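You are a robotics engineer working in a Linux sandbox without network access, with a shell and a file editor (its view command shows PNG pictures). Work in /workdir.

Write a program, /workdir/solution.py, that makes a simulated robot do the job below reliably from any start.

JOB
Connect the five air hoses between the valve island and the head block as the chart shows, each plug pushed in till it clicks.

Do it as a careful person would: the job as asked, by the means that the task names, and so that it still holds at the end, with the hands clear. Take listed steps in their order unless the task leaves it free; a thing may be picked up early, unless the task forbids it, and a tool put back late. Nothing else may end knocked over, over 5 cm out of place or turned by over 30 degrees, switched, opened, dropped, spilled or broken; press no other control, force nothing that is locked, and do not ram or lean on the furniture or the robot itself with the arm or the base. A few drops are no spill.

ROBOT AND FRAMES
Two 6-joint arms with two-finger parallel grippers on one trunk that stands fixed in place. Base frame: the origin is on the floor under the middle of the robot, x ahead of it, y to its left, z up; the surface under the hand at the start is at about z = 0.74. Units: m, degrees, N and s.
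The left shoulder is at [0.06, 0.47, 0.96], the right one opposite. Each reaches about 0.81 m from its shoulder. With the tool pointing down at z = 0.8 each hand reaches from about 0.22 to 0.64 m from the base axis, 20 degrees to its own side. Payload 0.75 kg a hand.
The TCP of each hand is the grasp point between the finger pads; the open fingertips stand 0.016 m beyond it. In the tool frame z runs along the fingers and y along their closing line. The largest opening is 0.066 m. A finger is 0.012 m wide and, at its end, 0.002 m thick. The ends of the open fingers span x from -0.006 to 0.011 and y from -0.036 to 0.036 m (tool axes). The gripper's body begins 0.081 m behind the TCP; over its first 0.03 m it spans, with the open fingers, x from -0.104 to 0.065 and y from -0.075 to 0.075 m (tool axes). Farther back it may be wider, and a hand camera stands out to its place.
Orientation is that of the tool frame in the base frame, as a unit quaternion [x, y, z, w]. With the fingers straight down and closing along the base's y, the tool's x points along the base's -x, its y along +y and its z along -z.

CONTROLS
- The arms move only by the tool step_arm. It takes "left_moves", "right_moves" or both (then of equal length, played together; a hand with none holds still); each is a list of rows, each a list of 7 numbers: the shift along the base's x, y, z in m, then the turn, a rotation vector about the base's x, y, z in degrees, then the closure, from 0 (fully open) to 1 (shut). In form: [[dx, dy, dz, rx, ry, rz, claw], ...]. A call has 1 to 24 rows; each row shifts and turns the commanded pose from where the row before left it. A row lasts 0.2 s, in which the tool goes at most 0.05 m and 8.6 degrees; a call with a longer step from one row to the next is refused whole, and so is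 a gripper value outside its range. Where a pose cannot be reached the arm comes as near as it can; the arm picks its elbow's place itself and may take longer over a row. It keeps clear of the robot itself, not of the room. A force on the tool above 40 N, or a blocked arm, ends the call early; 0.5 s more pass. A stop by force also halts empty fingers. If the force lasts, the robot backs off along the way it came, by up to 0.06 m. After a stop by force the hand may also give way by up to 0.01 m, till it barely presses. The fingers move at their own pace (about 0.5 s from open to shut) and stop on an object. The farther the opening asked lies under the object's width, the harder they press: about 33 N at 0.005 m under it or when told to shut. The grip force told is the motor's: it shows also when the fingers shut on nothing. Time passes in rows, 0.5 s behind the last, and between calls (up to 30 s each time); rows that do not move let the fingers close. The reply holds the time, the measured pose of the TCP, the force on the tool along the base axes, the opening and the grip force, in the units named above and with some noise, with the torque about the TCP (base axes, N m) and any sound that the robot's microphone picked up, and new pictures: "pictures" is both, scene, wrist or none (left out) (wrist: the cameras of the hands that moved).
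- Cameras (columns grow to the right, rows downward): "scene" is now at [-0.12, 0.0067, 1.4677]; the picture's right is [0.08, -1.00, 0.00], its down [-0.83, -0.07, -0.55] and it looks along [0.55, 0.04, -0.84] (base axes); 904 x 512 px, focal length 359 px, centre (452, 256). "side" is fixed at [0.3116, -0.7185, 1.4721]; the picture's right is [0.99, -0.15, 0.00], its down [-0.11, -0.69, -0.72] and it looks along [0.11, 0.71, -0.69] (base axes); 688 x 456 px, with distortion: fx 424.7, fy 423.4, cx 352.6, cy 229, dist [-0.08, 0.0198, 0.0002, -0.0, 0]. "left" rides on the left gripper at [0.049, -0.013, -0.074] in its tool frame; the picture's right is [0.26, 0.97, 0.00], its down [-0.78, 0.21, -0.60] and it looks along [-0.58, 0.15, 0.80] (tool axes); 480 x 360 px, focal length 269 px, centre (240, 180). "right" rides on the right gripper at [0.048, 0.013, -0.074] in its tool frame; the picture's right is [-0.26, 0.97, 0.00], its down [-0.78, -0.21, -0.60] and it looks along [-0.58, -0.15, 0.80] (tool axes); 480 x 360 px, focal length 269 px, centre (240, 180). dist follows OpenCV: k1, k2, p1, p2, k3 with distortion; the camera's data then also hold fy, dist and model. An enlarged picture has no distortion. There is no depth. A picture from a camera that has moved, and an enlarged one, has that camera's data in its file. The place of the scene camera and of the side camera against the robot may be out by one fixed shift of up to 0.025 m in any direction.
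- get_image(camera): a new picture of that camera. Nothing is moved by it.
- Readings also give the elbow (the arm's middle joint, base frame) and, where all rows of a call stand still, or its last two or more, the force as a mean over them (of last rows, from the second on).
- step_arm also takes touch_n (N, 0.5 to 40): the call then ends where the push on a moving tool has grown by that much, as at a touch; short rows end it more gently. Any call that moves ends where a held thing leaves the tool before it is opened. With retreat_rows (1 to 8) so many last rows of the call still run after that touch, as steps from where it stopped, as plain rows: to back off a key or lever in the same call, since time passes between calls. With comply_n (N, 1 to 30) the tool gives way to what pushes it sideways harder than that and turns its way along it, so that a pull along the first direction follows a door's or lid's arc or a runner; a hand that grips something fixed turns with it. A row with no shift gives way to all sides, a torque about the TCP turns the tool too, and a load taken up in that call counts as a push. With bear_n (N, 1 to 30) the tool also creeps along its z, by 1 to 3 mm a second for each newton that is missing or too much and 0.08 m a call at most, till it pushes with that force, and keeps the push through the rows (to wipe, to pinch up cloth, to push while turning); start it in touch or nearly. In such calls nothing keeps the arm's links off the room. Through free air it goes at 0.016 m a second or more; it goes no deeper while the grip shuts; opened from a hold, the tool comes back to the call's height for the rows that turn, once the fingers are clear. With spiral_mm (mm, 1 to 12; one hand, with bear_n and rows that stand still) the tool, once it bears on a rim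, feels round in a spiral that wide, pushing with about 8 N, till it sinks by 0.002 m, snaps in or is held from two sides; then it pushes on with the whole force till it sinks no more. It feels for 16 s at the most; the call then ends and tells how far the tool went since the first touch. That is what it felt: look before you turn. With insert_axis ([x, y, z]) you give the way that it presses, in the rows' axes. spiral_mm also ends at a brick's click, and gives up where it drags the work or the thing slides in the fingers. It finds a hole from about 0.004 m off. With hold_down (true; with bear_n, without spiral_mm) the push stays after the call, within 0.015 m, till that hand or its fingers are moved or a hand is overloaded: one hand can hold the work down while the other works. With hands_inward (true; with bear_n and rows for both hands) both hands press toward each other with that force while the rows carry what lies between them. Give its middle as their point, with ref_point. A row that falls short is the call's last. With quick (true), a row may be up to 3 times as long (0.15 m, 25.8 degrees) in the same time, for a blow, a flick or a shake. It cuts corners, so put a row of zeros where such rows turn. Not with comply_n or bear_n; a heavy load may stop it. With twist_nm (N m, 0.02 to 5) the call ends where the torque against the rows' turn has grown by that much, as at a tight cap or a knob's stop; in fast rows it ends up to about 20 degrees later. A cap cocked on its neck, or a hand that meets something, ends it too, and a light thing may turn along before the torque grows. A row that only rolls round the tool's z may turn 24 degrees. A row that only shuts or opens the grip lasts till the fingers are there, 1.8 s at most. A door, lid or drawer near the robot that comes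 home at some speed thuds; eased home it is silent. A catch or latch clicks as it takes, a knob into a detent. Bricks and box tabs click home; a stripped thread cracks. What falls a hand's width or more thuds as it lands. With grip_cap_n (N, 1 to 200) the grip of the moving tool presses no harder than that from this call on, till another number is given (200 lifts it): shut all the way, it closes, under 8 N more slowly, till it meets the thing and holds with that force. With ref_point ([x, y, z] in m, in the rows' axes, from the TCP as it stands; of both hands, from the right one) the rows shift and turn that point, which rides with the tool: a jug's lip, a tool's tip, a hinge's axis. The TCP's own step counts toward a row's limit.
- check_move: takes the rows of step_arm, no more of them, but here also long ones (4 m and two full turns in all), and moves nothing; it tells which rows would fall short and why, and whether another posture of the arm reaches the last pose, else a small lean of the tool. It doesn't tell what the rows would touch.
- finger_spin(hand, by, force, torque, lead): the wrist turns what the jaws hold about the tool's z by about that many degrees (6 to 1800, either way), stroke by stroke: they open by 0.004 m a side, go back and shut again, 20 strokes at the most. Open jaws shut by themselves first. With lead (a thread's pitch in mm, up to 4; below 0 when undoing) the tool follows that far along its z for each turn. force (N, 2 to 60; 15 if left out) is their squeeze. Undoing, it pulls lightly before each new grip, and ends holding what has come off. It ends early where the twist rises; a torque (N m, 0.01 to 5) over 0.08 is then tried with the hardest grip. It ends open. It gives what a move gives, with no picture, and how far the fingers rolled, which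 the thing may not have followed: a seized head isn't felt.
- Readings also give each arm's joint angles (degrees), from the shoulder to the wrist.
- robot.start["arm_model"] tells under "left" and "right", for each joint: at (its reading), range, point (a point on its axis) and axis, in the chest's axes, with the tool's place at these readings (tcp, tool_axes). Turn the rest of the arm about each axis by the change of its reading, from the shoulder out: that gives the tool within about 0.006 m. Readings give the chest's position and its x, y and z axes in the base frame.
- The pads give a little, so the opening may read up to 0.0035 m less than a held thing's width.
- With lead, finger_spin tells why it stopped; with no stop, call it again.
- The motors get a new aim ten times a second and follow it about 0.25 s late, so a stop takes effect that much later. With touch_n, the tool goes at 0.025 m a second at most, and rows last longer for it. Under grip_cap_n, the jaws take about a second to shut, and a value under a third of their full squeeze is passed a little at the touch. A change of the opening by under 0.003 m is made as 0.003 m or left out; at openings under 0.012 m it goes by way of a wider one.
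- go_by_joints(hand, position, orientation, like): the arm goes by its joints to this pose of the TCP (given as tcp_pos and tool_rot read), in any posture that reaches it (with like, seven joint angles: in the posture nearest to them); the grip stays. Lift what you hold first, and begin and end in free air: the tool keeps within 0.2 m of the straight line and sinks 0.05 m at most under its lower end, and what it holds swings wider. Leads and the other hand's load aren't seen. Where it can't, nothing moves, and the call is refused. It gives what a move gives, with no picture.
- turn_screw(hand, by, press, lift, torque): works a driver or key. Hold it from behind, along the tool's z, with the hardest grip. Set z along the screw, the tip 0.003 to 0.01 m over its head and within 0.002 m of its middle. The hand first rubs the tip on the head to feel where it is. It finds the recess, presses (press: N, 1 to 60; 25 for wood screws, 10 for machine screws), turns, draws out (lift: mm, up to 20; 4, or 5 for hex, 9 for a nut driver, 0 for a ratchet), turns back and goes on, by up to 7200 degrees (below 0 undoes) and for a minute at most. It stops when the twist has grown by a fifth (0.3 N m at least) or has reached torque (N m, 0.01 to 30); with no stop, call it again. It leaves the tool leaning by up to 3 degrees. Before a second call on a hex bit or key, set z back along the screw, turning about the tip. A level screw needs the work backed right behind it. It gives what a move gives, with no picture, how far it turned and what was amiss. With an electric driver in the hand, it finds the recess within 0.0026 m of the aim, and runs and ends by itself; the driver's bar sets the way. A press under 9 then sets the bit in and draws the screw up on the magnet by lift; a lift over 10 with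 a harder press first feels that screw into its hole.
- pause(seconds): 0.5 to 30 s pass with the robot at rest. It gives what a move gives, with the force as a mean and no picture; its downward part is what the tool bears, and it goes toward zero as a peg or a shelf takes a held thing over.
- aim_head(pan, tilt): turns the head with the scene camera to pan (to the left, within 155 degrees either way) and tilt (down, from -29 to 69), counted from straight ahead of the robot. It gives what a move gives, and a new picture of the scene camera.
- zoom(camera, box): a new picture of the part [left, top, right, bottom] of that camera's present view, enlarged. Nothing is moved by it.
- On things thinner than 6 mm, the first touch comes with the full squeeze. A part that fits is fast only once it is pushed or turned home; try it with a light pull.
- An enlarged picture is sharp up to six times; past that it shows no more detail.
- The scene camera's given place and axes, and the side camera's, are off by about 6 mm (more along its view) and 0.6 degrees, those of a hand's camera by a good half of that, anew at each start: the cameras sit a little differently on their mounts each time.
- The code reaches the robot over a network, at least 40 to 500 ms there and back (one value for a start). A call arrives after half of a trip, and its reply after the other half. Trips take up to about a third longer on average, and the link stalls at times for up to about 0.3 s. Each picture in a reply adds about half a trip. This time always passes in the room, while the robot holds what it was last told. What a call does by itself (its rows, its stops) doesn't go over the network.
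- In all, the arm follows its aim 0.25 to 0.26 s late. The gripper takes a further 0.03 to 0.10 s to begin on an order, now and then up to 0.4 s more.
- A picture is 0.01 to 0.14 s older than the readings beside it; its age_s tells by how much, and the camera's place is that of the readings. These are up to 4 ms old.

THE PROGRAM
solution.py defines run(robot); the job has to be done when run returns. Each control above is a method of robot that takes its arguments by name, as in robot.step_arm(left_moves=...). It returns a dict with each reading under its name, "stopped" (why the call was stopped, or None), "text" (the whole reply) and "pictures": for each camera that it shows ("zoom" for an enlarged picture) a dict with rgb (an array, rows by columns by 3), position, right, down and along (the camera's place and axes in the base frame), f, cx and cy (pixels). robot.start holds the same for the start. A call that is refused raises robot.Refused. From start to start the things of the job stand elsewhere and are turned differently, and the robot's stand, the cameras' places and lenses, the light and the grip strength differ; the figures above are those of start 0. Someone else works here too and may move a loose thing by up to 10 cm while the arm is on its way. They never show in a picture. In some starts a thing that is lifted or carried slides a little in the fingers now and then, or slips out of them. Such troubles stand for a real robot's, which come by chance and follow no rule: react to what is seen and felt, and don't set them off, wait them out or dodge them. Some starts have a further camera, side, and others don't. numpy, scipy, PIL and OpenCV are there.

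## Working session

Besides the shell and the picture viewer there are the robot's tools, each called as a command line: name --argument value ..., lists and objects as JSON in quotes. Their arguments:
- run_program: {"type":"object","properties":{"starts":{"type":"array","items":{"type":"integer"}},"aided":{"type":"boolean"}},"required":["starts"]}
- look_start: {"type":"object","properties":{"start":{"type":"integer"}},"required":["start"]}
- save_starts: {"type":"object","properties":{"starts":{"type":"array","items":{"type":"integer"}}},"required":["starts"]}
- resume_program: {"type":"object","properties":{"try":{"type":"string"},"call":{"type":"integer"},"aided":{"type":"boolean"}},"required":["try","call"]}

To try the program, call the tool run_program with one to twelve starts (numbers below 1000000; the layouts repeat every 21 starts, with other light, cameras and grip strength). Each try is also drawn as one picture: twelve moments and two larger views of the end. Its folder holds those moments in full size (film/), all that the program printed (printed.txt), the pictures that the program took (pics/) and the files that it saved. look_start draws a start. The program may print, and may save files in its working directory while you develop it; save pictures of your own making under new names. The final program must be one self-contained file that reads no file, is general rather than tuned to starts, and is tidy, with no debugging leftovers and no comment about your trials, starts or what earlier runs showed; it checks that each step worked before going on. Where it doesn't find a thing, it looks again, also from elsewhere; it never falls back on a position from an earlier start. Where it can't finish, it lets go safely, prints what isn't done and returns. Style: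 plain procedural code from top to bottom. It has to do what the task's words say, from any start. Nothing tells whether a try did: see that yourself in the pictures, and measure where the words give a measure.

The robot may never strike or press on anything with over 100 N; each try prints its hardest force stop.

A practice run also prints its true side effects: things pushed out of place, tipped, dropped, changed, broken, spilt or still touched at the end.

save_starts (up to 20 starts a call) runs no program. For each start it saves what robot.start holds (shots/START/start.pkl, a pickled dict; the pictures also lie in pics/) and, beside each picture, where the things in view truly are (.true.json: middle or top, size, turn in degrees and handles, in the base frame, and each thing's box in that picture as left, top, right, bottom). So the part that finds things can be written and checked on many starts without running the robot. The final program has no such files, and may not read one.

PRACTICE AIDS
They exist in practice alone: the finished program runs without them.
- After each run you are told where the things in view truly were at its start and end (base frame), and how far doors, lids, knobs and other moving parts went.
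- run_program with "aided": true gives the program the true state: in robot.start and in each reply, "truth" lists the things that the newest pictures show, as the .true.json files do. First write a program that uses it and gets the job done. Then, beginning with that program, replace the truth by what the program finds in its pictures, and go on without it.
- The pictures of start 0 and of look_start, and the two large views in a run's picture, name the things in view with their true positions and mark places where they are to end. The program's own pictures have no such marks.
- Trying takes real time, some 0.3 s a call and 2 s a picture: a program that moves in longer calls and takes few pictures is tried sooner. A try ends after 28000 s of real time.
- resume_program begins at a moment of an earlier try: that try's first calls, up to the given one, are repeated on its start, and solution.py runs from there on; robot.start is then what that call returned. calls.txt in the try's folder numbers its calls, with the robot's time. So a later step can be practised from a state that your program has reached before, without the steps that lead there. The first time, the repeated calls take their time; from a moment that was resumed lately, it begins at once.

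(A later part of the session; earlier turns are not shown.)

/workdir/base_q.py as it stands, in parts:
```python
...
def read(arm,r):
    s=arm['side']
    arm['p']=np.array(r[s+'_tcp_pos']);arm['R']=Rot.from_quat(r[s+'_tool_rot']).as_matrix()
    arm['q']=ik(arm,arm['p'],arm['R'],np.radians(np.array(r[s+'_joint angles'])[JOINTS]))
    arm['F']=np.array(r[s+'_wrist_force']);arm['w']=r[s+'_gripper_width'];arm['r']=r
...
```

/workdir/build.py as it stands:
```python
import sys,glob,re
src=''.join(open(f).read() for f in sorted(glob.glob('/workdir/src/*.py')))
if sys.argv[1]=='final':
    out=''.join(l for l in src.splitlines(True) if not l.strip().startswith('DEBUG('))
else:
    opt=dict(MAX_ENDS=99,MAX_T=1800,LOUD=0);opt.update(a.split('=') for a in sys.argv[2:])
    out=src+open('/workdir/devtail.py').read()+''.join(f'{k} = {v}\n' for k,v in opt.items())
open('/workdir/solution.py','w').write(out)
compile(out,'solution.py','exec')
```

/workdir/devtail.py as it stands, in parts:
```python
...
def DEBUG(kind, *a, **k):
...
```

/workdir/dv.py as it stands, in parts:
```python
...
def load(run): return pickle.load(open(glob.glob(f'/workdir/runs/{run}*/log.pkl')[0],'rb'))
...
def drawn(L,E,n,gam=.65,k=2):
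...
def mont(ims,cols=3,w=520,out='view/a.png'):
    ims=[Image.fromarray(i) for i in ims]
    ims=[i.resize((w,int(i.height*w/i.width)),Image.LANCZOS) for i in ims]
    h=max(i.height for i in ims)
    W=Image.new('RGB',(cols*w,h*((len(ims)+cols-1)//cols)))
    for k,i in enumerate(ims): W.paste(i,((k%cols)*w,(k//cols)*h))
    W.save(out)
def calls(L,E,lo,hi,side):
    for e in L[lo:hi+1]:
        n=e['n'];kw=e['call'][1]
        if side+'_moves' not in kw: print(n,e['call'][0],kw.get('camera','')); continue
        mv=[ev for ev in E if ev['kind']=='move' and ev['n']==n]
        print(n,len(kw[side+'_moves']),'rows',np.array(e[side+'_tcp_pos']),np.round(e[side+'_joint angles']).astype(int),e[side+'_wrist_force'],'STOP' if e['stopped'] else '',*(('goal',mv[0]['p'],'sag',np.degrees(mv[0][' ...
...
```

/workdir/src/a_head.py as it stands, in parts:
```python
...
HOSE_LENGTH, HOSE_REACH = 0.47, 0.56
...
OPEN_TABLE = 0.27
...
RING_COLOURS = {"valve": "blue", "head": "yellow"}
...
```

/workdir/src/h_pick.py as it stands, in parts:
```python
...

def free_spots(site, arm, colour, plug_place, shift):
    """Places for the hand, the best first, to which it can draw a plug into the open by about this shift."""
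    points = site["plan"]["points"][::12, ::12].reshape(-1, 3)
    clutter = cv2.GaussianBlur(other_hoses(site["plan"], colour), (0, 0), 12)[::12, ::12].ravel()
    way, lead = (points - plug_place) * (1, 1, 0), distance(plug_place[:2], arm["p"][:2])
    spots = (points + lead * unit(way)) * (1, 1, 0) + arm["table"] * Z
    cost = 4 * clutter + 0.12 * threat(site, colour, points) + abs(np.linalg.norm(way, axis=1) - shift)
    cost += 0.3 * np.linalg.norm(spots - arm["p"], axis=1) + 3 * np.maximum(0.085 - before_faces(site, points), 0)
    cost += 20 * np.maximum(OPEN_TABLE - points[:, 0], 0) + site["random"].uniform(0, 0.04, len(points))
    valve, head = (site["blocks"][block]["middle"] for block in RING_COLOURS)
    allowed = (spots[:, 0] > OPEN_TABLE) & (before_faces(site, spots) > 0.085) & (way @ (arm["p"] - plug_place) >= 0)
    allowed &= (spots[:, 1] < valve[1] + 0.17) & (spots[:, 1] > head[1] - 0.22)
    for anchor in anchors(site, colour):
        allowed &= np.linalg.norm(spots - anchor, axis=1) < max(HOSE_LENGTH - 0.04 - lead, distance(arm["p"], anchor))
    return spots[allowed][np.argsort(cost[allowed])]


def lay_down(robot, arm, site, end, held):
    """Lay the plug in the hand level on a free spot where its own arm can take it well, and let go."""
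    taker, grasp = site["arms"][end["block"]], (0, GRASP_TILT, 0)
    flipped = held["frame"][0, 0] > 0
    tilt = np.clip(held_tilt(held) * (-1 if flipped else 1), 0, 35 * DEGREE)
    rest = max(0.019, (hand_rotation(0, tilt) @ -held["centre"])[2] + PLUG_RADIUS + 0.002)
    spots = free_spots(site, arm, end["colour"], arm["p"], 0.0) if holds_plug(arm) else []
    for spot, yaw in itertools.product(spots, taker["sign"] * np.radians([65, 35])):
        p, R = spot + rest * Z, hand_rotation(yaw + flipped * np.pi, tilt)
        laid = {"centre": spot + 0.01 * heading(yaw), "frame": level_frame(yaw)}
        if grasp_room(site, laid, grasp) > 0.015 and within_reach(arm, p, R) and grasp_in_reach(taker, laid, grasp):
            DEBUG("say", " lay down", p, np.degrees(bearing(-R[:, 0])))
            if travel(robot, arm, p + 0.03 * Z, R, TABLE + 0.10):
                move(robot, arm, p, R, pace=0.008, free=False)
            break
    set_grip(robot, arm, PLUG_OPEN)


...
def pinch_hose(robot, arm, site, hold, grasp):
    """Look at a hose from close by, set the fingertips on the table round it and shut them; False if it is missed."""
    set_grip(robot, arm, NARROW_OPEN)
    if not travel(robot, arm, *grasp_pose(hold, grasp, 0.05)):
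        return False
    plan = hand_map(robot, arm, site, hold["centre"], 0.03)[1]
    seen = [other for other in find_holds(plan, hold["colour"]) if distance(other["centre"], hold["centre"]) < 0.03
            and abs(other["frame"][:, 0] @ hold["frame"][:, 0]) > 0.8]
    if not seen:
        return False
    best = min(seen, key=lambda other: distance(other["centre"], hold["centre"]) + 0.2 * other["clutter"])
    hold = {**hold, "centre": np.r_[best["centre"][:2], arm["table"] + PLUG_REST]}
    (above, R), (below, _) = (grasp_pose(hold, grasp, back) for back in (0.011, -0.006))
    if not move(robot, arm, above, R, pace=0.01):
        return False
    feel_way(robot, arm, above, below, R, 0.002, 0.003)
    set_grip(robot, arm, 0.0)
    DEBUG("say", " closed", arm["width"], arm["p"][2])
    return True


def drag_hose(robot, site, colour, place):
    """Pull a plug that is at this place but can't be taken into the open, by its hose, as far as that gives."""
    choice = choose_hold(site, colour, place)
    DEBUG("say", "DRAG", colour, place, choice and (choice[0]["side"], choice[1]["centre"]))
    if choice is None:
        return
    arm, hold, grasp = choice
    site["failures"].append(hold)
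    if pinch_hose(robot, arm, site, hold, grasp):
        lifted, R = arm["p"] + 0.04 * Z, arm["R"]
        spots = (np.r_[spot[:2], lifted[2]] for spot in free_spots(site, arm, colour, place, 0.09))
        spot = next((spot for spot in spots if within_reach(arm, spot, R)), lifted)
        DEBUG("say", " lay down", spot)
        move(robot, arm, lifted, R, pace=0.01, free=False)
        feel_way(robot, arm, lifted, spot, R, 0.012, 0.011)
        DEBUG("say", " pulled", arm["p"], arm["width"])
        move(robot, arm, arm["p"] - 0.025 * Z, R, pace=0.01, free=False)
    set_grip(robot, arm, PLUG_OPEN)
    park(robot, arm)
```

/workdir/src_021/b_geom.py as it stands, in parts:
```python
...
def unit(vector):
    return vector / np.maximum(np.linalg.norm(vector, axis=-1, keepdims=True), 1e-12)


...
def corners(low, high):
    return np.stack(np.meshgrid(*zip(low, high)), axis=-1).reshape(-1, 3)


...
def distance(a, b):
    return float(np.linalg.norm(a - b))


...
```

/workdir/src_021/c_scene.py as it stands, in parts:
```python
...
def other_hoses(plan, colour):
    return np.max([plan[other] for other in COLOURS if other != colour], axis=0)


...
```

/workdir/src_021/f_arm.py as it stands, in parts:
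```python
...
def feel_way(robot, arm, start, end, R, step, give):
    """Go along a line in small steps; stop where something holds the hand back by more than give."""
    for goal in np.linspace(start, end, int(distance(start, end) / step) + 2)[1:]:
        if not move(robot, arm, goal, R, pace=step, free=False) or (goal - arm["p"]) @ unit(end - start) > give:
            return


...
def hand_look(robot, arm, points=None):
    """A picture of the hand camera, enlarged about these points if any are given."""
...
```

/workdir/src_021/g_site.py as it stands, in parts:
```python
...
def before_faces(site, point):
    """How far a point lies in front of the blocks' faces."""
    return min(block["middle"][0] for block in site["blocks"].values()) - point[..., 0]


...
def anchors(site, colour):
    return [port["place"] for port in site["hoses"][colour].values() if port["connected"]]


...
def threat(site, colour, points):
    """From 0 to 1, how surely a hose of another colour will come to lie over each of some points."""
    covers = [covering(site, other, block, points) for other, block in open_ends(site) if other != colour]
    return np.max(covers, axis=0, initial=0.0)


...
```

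View /workdir/view/a.png

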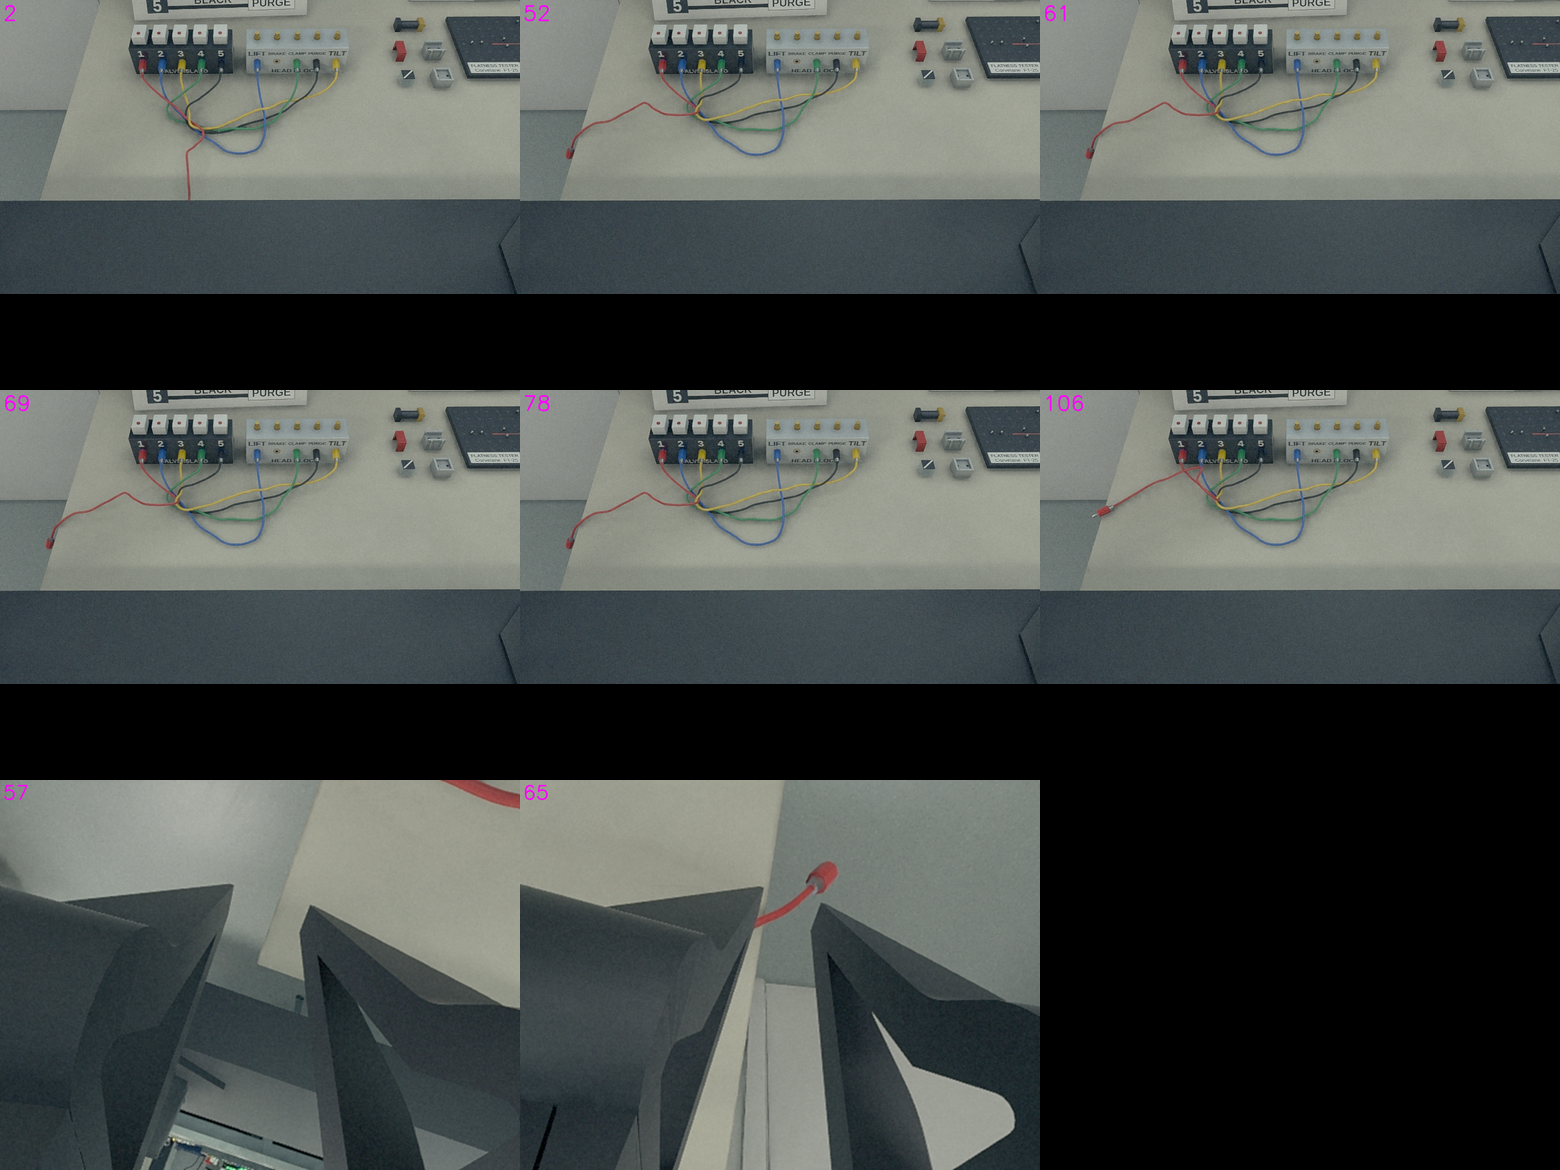

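```bash
cd /workdir && python3 - <<'E'
p='src/h_pick.py';s=open(p).read()
old=s[s.index('def free_spots'):s.index('def lay_down')]
new='''def beyond_open_table(site, points, swing=0.0):
    """How far each point, with something that swings so far to its sides, lies outside the open part of the table."""
    valve, head = (site["blocks"][block]["middle"] for block in RING_COLOURS)
    aside = np.maximum(points[:, 1] - valve[1] - 0.17, head[1] - 0.22 - points[:, 1]) + swing
    return np.max([OPEN_TABLE - points[:, 0], 0.085 - before_faces(site, points), aside], axis=0, initial=0.0)


def free_spots(site, arm, colour, plug_place, shift):
    """Places for the hand, the best first, to which it can draw a plug into the open by about this shift."""
    points = site["plan"]["points"][::12, ::12].reshape(-1, 3)
    clutter = cv2.GaussianBlur(other_hoses(site["plan"], colour), (0, 0), 12)[::12, ::12].ravel()
    way, lead = (points - plug_place) * (1, 1, 0), distance(plug_place[:2], arm["p"][:2])
    spots = (points + lead * unit(way)) * (1, 1, 0) + arm["table"] * Z
    cost = 4 * clutter + 0.12 * threat(site, colour, points) + abs(np.linalg.norm(way, axis=1) - shift)
    cost += 0.3 * np.linalg.norm(spots - arm["p"], axis=1) + 15 * beyond_open_table(site, points)
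    cost += site["random"].uniform(0, 0.04, len(points))
    allowed = (beyond_open_table(site, spots, lead) == 0) & (way @ (arm["p"] - plug_place) >= 0)
    for anchor in anchors(site, colour):
        allowed &= np.linalg.norm(spots - anchor, axis=1) < max(HOSE_LENGTH - 0.04 - lead, distance(arm["p"], anchor))
    return spots[allowed][np.argsort(cost[allowed])]


'''
s=s.replace(old,new)
open(p,'w').write(s)
E
python3 resume2.py 023_start122:022_start122:845:rv,bv,bh,yv,yh,gv,gh,kv,kh 023_start122:022_start122:193: MAX_T=300 MAX_ENDS=1
```

```text
022_start122 ['845', '1452.5', 's', 'step_arm'] [('red', 'head')]
022_start122 ['193', '336.9', 's', 'step_arm'] [('red', 'valve'), ('red', 'head'), ('blue', 'valve'), ('blue', 'head'), ('yellow', 'valve'), ('yellow', 'head'), ('green', 'valve'), ('green', 'head'), ('black', 'valve'), ('black', 'head')]
```

resume_program --try "022_start122" --call 845

```text
start 122: the program ran to its end; ended at 1754 s after 187 calls; force stops 0; side effects: none; picture: runs/028_start122/film.png
truly, at the start (base frame, m): red hose middle [0.276, 0.086, 0.744]; red plug middle [0.301, 0.34, 0.747], turned -4.0 degrees; red plug middle [0.197, -0.154, 0.747], turned -32.0 degrees; blue hose middle [0.437, 0.038, 0.743]; blue plug middle [0.451, 0.294, 0.747], turned -3.0 degrees; blue plug middle [0.427, -0.219, 0.747], turned -3.0 degrees; yellow hose middle [0.249, -0.042, 0.743]; yellow plug middle [0.221, 0.214, 0.747], turned 6.0 degrees; yellow plug middle [0.276, -0.297, 0.747], turned 5.0 degrees; green hose middle [0.493, 0.061, 0.743]; green plug middle [0.503, 0.318, 0.747], turned -2.0 degrees; green plug middle [0.483, -0.196, 0.747], turned -2.0 degrees; black hose middle [0.357, 0.081, 0.743];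 black plug middle [0.351, 0.338, 0.747], turned 1.0 degrees; black plug middle [0.359, -0.176, 0.747], turned 1.0 degrees; splitter cube middle [0.505, -0.34, 0.752], turned -90.0 degrees
truly, at the end (base frame, m): red hose middle [0.407, 0.084, 0.765]; red plug middle [0.52, 0.226, 0.78], turned -89.0 degrees; red plug middle [0.256, 0.014, 0.747], turned -99.0 degrees; blue hose middle [0.399, 0.056, 0.757]; blue plug middle [0.52, 0.184, 0.78], turned -88.0 degrees; blue plug middle [0.52, -0.018, 0.78], turned 92.0 degrees; yellow hose middle [0.423, -0.004, 0.764]; yellow plug middle [0.52, 0.142, 0.78], turned -88.0 degrees; yellow plug middle [0.52, -0.186, 0.78], turned 90.0 degrees; green hose middle [0.417, 0.037, 0.758]; green plug middle [0.52, 0.1, 0.78], turned -91.0 degrees; green plug middle [0.52, -0.102, 0.78], turned 91.0 degrees; black hose middle [0.419, 0.008, 0.759]; black plug middle [0.52, 0.058, 0.78], turned -90.0 degrees; black plug middle [0.52, -0.144, 0.78], turned 90.0 degrees; splitter cube middle [0.505, -0.34, 0.752], turned -90.0 degrees
quit
ends 0 t 1754.4 real 599 cpu 36
```

```bash
cd /workdir && python3 tr.py 028_start122; grep -E "lay down|pulled|ends" runs/028_start122/trace.txt | cut -c1-200
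```

```text
== 028_start122
14 t1480 e0 DRAG(red 0.086 0.102 0.747 'left',   0.276, 0.108, 0.747 ) w0.0 LAY
58 t1551 e0 DRAG(red 0.085 0.101 0.747 'left',   0.275, 0.106, 0.747 ) w0.0 LAY
103 t1621 e0 DRAG(red 0.093 0.098 0.747 'left',   0.275, 0.104, 0.747 ) w0.0 LAY
148 t1692 e0 DRAG(red 0.086 0.079 0.747 'left',   0.276, 0.088, 0.747 ) w0.0 LAY
181 t1738 e1 g(redR 0.25,0.01 y168 0/22/0).
  14 1480.0 ends
  26 1497.5  lay down [0.436 0.106 0.799]
  41 1516.7  pulled [0.432 0.106 0.799] 0.0
  58 1551.6 ends
  71 1570.5  lay down [0.436 0.108 0.799]
  86 1589.8  pulled [0.434 0.109 0.799] 0.0
 103 1621.6 ends
 116 1640.1  lay down [0.44  0.085 0.799]
 131 1659.2  pulled [0.439 0.086 0.798] 0.0
 148 1692.5 ends
 160 1709.9  lay down [0.431 0.028 0.799]
 176 1730.2  pulled [0.429 0.029 0.796] 0.0
 181 1738.7 ends red/h 0.251,0.006 s1.00 c3.6 |
```

```bash
cd /workdir && python3 - <<'E'
p='src/h_pick.py';s=open(p).read()
s=s.replace('''    DEBUG("say", " closed", arm["width"], arm["p"][2])
    return True''','''    DEBUG("say", " closed", arm["width"], arm["p"][2], hand_look(robot, arm, arm["p"] + corners([-0.025] * 3, [0.025] * 3)) and "")
    return True''')
s=s.replace('''        feel_way(robot, arm, lifted, spot, R, 0.012, 0.011)
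        DEBUG("say", " pulled", arm["p"], arm["width"])''','''        DEBUG("say", " lifted", arm["width"], hand_look(robot, arm, arm["p"] + corners([-0.025] * 3, [0.025] * 3)) and "")
        feel_way(robot, arm, lifted, spot, R, 0.012, 0.011)
        DEBUG("say", " pulled", arm["p"], arm["width"], hand_look(robot, arm) and "")''')
open(p,'w').write(s)
E
python3 resume2.py 023_start122:022_start122:845:rv,bv,bh,yv,yh,gv,gh,kv,kh 023_start122:022_start122:193: MAX_T=145 MAX_ENDS=1
```

```text
022_start122 ['845', '1452.5', 's', 'step_arm'] [('red', 'head')]
022_start122 ['193', '336.9', 's', 'step_arm'] [('red', 'valve'), ('red', 'head'), ('blue', 'valve'), ('blue', 'head'), ('yellow', 'valve'), ('yellow', 'head'), ('green', 'valve'), ('green', 'head'), ('black', 'valve'), ('black', 'head')]
```

resume_program --try "022_start122" --call 845

```text
start 122: the program ran to its end; ended at 1599 s after 96 calls; force stops 0; side effects: none; picture: runs/029_start122/film.png
truly, at the start (base frame, m): red hose middle [0.276, 0.086, 0.744]; red plug middle [0.301, 0.34, 0.747], turned -4.0 degrees; red plug middle [0.197, -0.154, 0.747], turned -32.0 degrees; blue hose middle [0.437, 0.038, 0.743]; blue plug middle [0.451, 0.294, 0.747], turned -3.0 degrees; blue plug middle [0.427, -0.219, 0.747], turned -3.0 degrees; yellow hose middle [0.249, -0.042, 0.743]; yellow plug middle [0.221, 0.214, 0.747], turned 6.0 degrees; yellow plug middle [0.276, -0.297, 0.747], turned 5.0 degrees; green hose middle [0.493, 0.061, 0.743]; green plug middle [0.503, 0.318, 0.747], turned -2.0 degrees; green plug middle [0.483, -0.196, 0.747], turned -2.0 degrees; black hose middle [0.357, 0.081, 0.743]; black plug middle [0.351, 0.338, 0.747], turned 1.0 degrees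; black plug middle [0.359, -0.176, 0.747], turned 1.0 degrees; splitter cube middle [0.505, -0.34, 0.752], turned -90.0 degrees
truly, at the end (base frame, m): red hose middle [0.389, 0.102, 0.77]; red plug middle [0.52, 0.226, 0.78], turned -88.0 degrees; red plug middle [0.231, 0.088, 0.747], turned -110.0 degrees; blue hose middle [0.399, 0.055, 0.757]; blue plug middle [0.52, 0.184, 0.78], turned -88.0 degrees; blue plug middle [0.52, -0.018, 0.78], turned 92.0 degrees; yellow hose middle [0.425, -0.001, 0.764]; yellow plug middle [0.52, 0.142, 0.78], turned -88.0 degrees; yellow plug middle [0.52, -0.185, 0.78], turned 89.0 degrees; green hose middle [0.418, 0.038, 0.759]; green plug middle [0.52, 0.1, 0.78], turned -91.0 degrees; green plug middle [0.52, -0.102, 0.78], turned 90.0 degrees; black hose middle [0.419, 0.009, 0.759]; black plug middle [0.52, 0.058, 0.78], turned -90.0 degrees; black plug middle [0.52, -0.144, 0.78], turned 90.0 degrees; cube seat middle [0.505, -0.415, 0.753], turned -90.0 degrees
quit
ends 0 t 1598.5 real 272 cpu 17
```

```bash
cd /workdir && cut -c1-200 runs/029_start122/trace.txt; python3 - <<'E'
from dv import *
L,E=load('029_start122')
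ns=[int(l.split()[0]) for l in open('runs/029_start122/trace.txt') if l.split()[2] in('closed','lifted','pulled')]
first=[n for n in range(15,ns[0]) if L[n]['pics']]
mont([drawn(L,E,n) for n in first+ns][:8],4,390)
calls(L,E,15,30,'left')
E
```

```text
  14 1479.8 ends
  14 1479.8 DRAG red [0.086 0.102 0.747] ('left', array([0.276, 0.108, 0.747]))
  27 1497.1  closed 0.0 0.7585 
  27 1497.1  lay down [0.436 0.106 0.798]
  29 1499.3  lifted 0.0 
  44 1516.8  pulled [0.433 0.106 0.798] 0.0 
  61 1551.5 ends
  61 1551.5 DRAG red [0.078 0.095 0.747] ('left', array([0.268, 0.101, 0.747]))
  75 1570.6  closed 0.0 0.7586 
  75 1570.6  lay down [0.435 0.115 0.799]
  77 1572.8  lifted 0.0 
  92 1590.2  pulled [0.433 0.116 0.798] 0.0 
15 2 rows [0.332 0.465 1.003] [  0 -15   0 117   2  79   0] [-3.0, -1.0, -0.8] 
16 14 rows [0.274 0.104 0.848] [59 24  0 99  1 58 66] [-2.8, 6.1, 0.5]  goal [0.279 0.108 0.87 ] sag [ 0.7  0.8  0.1 -1.1 -0.9  0.8]
17 4 rows [0.281 0.109 0.805] [ 58  28   0 102   0  50  67] [0.0, -0.6, 2.3]  goal [0.279 0.108 0.806] sag [ 0.2 -2.  -0.3 -1.7  1.5  1.6]
18 get_image left
19 6 rows [0.28  0.11  0.768] [ 58  32   0 103   0  45  66] [-0.2, -0.4, 1.7]  goal [0.281 0.111 0.767] sag [ 0.5 -2.  -0.3 -1.8  1.7  1.8]
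20 4 rows [0.279 0.111 0.765] [ 58  33   0 104   0  44  66] [0.1, -1.9, 2.1]  goal [0.281 0.111 0.765] sag [ 0.4 -2.1 -0.  -2.   1.5  2. ]
21 3 rows [0.279 0.112 0.763] [ 58  33   0 104   0  44  66] [0.1, -0.4, 2.5]  goal [0.281 0.111 0.764] sag [ 0.4 -2.1 -0.  -2.   1.5  2. ]
22 3 rows [0.279 0.112 0.76 ] [ 58  33   0 104   0  43  66] [0.1, -0.9, 2.3]  goal [0.281 0.111 0.762] sag [ 0.4 -2.1 -0.  -2.   1.5  2. ]
23 3 rows [0.279 0.112 0.759] [ 58  33   0 104   0  43  66] [-1.1, 0.6, 5.6]  goal [0.281 0.111 0.76 ] sag [ 0.4 -2.1 -0.  -2.   1.5  2. ]
24 3 rows [0.279 0.112 0.759] [ 58  33   0 104   0  43  66] [-2.0, 2.2, 8.4]  goal [0.281 0.111 0.758] sag [ 0.4 -2.1 -0.  -2.   1.5  2. ]
25 3 rows [0.279 0.112 0.759] [ 58  33   0 104   0  43  66] [-4.4, 4.4, 11.4]  goal [0.281 0.111 0.756] sag [ 0.4 -2.1 -0.  -2.   1.5  2. ]
26 2 rows [0.28  0.11  0.758] [ 58  34   0 103   0  43  66] [-2.6, 2.8, 8.6] 
27 zoom left
28 7 rows [0.28  0.11  0.797] [ 58  29   0 103   0  49  66] [0.2, -0.5, -4.6]  goal [0.28  0.11  0.798] sag [ 0.4 -2.1 -0.  -2.   1.5  2. ]
29 zoom left
30 3 rows [0.289 0.11  0.797] [ 57  29   0 101   0  49  65] [-4.5, 3.9, 0.9]  goal [0.291 0.11  0.798] sag [ 0.4 -2.1 -0.  -2.   1.5  2. ]
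```

View /workdir/view/a.png

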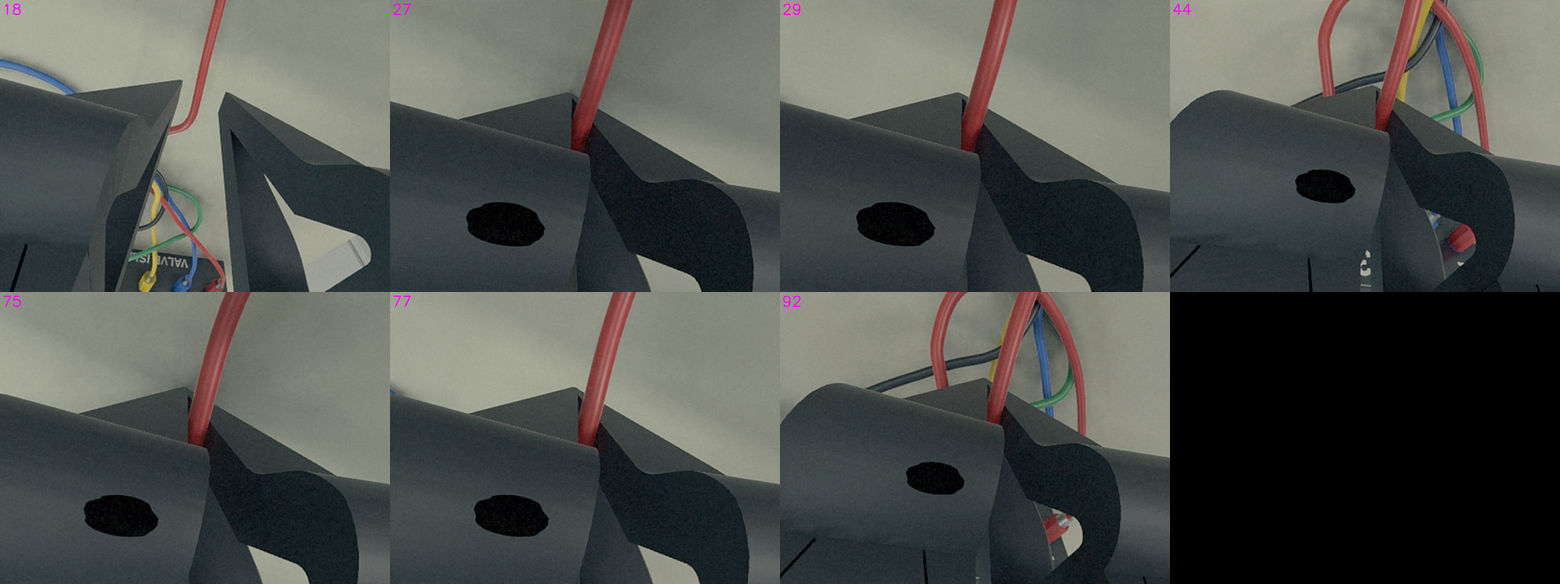

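```bash
cd /workdir && python3 - <<'E'
p='src/h_pick.py';s=open(p).read()
s=s.replace('''        allowed &= np.linalg.norm(spots - anchor, axis=1) < max(HOSE_LENGTH - 0.04 - lead, distance(arm["p"], anchor))
''','''        # The hose must not come taut, and it springs back where it is pushed together.
        span, now = np.linalg.norm(spots - anchor, axis=1), distance(arm["p"], anchor)
        allowed &= span < max(HOSE_LENGTH - 0.04 - lead, now)
        cost += np.maximum(now - span, 0)
''')
s=s.replace(''', hand_look(robot, arm, arm["p"] + corners([-0.025] * 3, [0.025] * 3)) and "")
    return True''',''')
    return True''')
s=s.replace('''        DEBUG("say", " lifted", arm["width"], hand_look(robot, arm, arm["p"] + corners([-0.025] * 3, [0.025] * 3)) and "")
''','')
s=s.replace(''', hand_look(robot, arm) and "")''',')')
open(p,'w').write(s)
E
python3 resume2.py 023_start122:022_start122:845:rv,bv,bh,yv,yh,gv,gh,kv,kh 023_start122:022_start122:193: MAX_T=300 MAX_ENDS=1; grep -n 'hand_look(robot, arm.*and ""' solution.py
```

```text
022_start122 ['845', '1452.5', 's', 'step_arm'] [('red', 'head')]
022_start122 ['193', '336.9', 's', 'step_arm'] [('red', 'valve'), ('red', 'head'), ('blue', 'valve'), ('blue', 'head'), ('yellow', 'valve'), ('yellow', 'head'), ('green', 'valve'), ('green', 'head'), ('black', 'valve'), ('black', 'head')]
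```

resume_program --try "022_start122" --call 845

```text
start 122: the program ran to its end; ended at 1600 s after 88 calls; force stops 0; side effects: none; picture: runs/030_start122/film.png
truly, at the start (base frame, m): red hose middle [0.276, 0.086, 0.744]; red plug middle [0.301, 0.34, 0.747], turned -4.0 degrees; red plug middle [0.197, -0.154, 0.747], turned -32.0 degrees; blue hose middle [0.437, 0.038, 0.743]; blue plug middle [0.451, 0.294, 0.747], turned -3.0 degrees; blue plug middle [0.427, -0.219, 0.747], turned -3.0 degrees; yellow hose middle [0.249, -0.042, 0.743]; yellow plug middle [0.221, 0.214, 0.747], turned 6.0 degrees; yellow plug middle [0.276, -0.297, 0.747], turned 5.0 degrees; green hose middle [0.493, 0.061, 0.743]; green plug middle [0.503, 0.318, 0.747], turned -2.0 degrees; green plug middle [0.483, -0.196, 0.747], turned -2.0 degrees; black hose middle [0.357, 0.081, 0.743]; black plug middle [0.351, 0.338, 0.747], turned 1.0 degrees; black plug middle [0.359, -0.176, 0.747], turned 1.0 degrees; splitter cube middle [0.505, -0.34, 0.752], turned -90.0 degrees
truly, at the end (base frame, m): red hose middle [0.435, 0.062, 0.762]; red plug middle [0.52, 0.226, 0.78], turned -88.0 degrees; red plug middle [0.52, -0.06, 0.78], turned 86.0 degrees; blue hose middle [0.4, 0.055, 0.755]; blue plug middle [0.52, 0.184, 0.78], turned -88.0 degrees; blue plug middle [0.52, -0.018, 0.78], turned 92.0 degrees; yellow hose middle [0.427, -0.001, 0.761]; yellow plug middle [0.52, 0.142, 0.78], turned -88.0 degrees; yellow plug middle [0.52, -0.185, 0.78], turned 90.0 degrees; green hose middle [0.419, 0.038, 0.757]; green plug middle [0.52, 0.1, 0.78], turned -91.0 degrees; green plug middle [0.52, -0.102, 0.78], turned 91.0 degrees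; black hose middle [0.42, 0.01, 0.758]; black plug middle [0.52, 0.058, 0.78], turned -91.0 degrees; black plug middle [0.52, -0.144, 0.78], turned 90.0 degrees; splitter cube middle [0.505, -0.34, 0.752], turned -90.0 degrees
quit
ends 1 t 1600.4 real 352 cpu 28
```

resume_program --try "022_start122" --call 193

```text
start 122: the program ran to its end; ended at 476 s after 74 calls; force stops 0; side effects: none; picture: runs/031_start122/film.png
truly, at the start (base frame, m): red hose middle [0.276, 0.086, 0.744]; red plug middle [0.301, 0.34, 0.747], turned -4.0 degrees; red plug middle [0.197, -0.154, 0.747], turned -32.0 degrees; blue hose middle [0.437, 0.038, 0.743]; blue plug middle [0.451, 0.294, 0.747], turned -3.0 degrees; blue plug middle [0.427, -0.219, 0.747], turned -3.0 degrees; yellow hose middle [0.249, -0.042, 0.743]; yellow plug middle [0.221, 0.214, 0.747], turned 6.0 degrees; yellow plug middle [0.276, -0.297, 0.747], turned 5.0 degrees; green hose middle [0.493, 0.061, 0.743]; green plug middle [0.503, 0.318, 0.747], turned -2.0 degrees; green plug middle [0.483, -0.196, 0.747], turned -2.0 degrees; black hose middle [0.357, 0.081, 0.743]; black plug middle [0.351, 0.338, 0.747], turned 1.0 degrees; black plug middle [0.359, -0.176, 0.747], turned 1.0 degrees; splitter cube middle [0.505, -0.34, 0.752], turned -90.0 degrees
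truly, at the end (base frame, m): red hose middle [0.294, 0.113, 0.744]; red plug middle [0.298, 0.361, 0.747], turned 9.0 degrees; red plug middle [0.294, -0.128, 0.747], turned 24.0 degrees; blue hose middle [0.397, 0.022, 0.753]; blue plug middle [0.52, 0.184, 0.78], turned -94.0 degrees; blue plug middle [0.435, -0.212, 0.747], turned 20.0 degrees; yellow hose middle [0.294, 0.018, 0.744]; yellow plug middle [0.388, 0.251, 0.747], turned -33.0 degrees; yellow plug middle [0.268, -0.235, 0.747], turned 2.0 degrees; green hose middle [0.352, 0.068, 0.745]; green plug middle [0.369, 0.321, 0.747], turned -21.0 degrees; green plug middle [0.383, -0.186, 0.747], turned 6.0 degrees; black hose middle [0.357, 0.081, 0.743]; black plug middle [0.351, 0.338, 0.747], turned 1.0 degrees; black plug middle [0.357, -0.176, 0.747], turned 0.0 degrees; cube seat middle [0.505, -0.415, 0.753], turned -90.0 degrees
quit
ends 1 t 475.6 real 233 cpu 38
```

```bash
cd /workdir && for r in 030 031; do python3 tr.py ${r}_start122; grep -E "lay down|pulled|ends" runs/${r}_start122/trace.txt | cut -c1-330; done
```

```text
== 030_start122
14 t1480 e0 DRAG(red 0.086 0.102 0.747 'left',   0.276, 0.108, 0.747 ) w0.0 LAY
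47 t1528 ok redR
  14 1480.7 ends
  26 1498.3  lay down [0.433 0.026 0.799]
  42 1519.1  pulled [0.431 0.027 0.796] 0.0
  47 1528.0 ends red/h 0.227,0.034 s0.77 c-0.7 |
== 031_start122
9 t358 e10 g(redR 0.20,-0.13 y-132 0/22/-24)... w13.4 LAY
36 t415 ok bluL
   9  358.3 ends red/v 0.296,0.343 s1.00 c5.1 | red/h 0.205,-0.134 s0.65 c1.5 | blue/v 0.449,0.295 s1.00 c3.6 | blue/h 0.426,-0.236 s1.00 c3.8 | yellow/v 0.387,0.250 s1.00 c4.3 | yellow/h 0.263,-0.250 s1.00 c4.1 | green/v 0.366,0.323 s1.00 c6.8 | green/h 0.381,-0.200 s1.00 c4.7 | black/v 0.344,0.339 s0.76 c4.2 | black/h 0.351,-0
  21  381.0  lay down [ 0.302 -0.136  0.762] -65.0
  36  415.6 ends red/v 0.292,0.363 s1.00 c4.5 | red/h 0.291,-0.141 s1.00 c6.4 | blue/v 0.449,0.295 s1.00 c3.6 | blue/h 0.426,-0.236 s1.00 c3.8 | yellow/v 0.387,0.251 s1.00 c4.4 | yellow/h 0.263,-0.251 s1.00 c4.2 | green/v 0.366,0.323 s1.00 c6.8 | green/h 0.381,-0.201 s1.00 c4.7 | black/v 0.345,0.339 s0.75 c4.3 | black/h 0.352,-0
```

```bash
cd /workdir && python3 build.py final && python3 lint.py; python3 build.py dev MAX_T=3000
```

```text
edge_model undefined {'groups'}
unused function run
```

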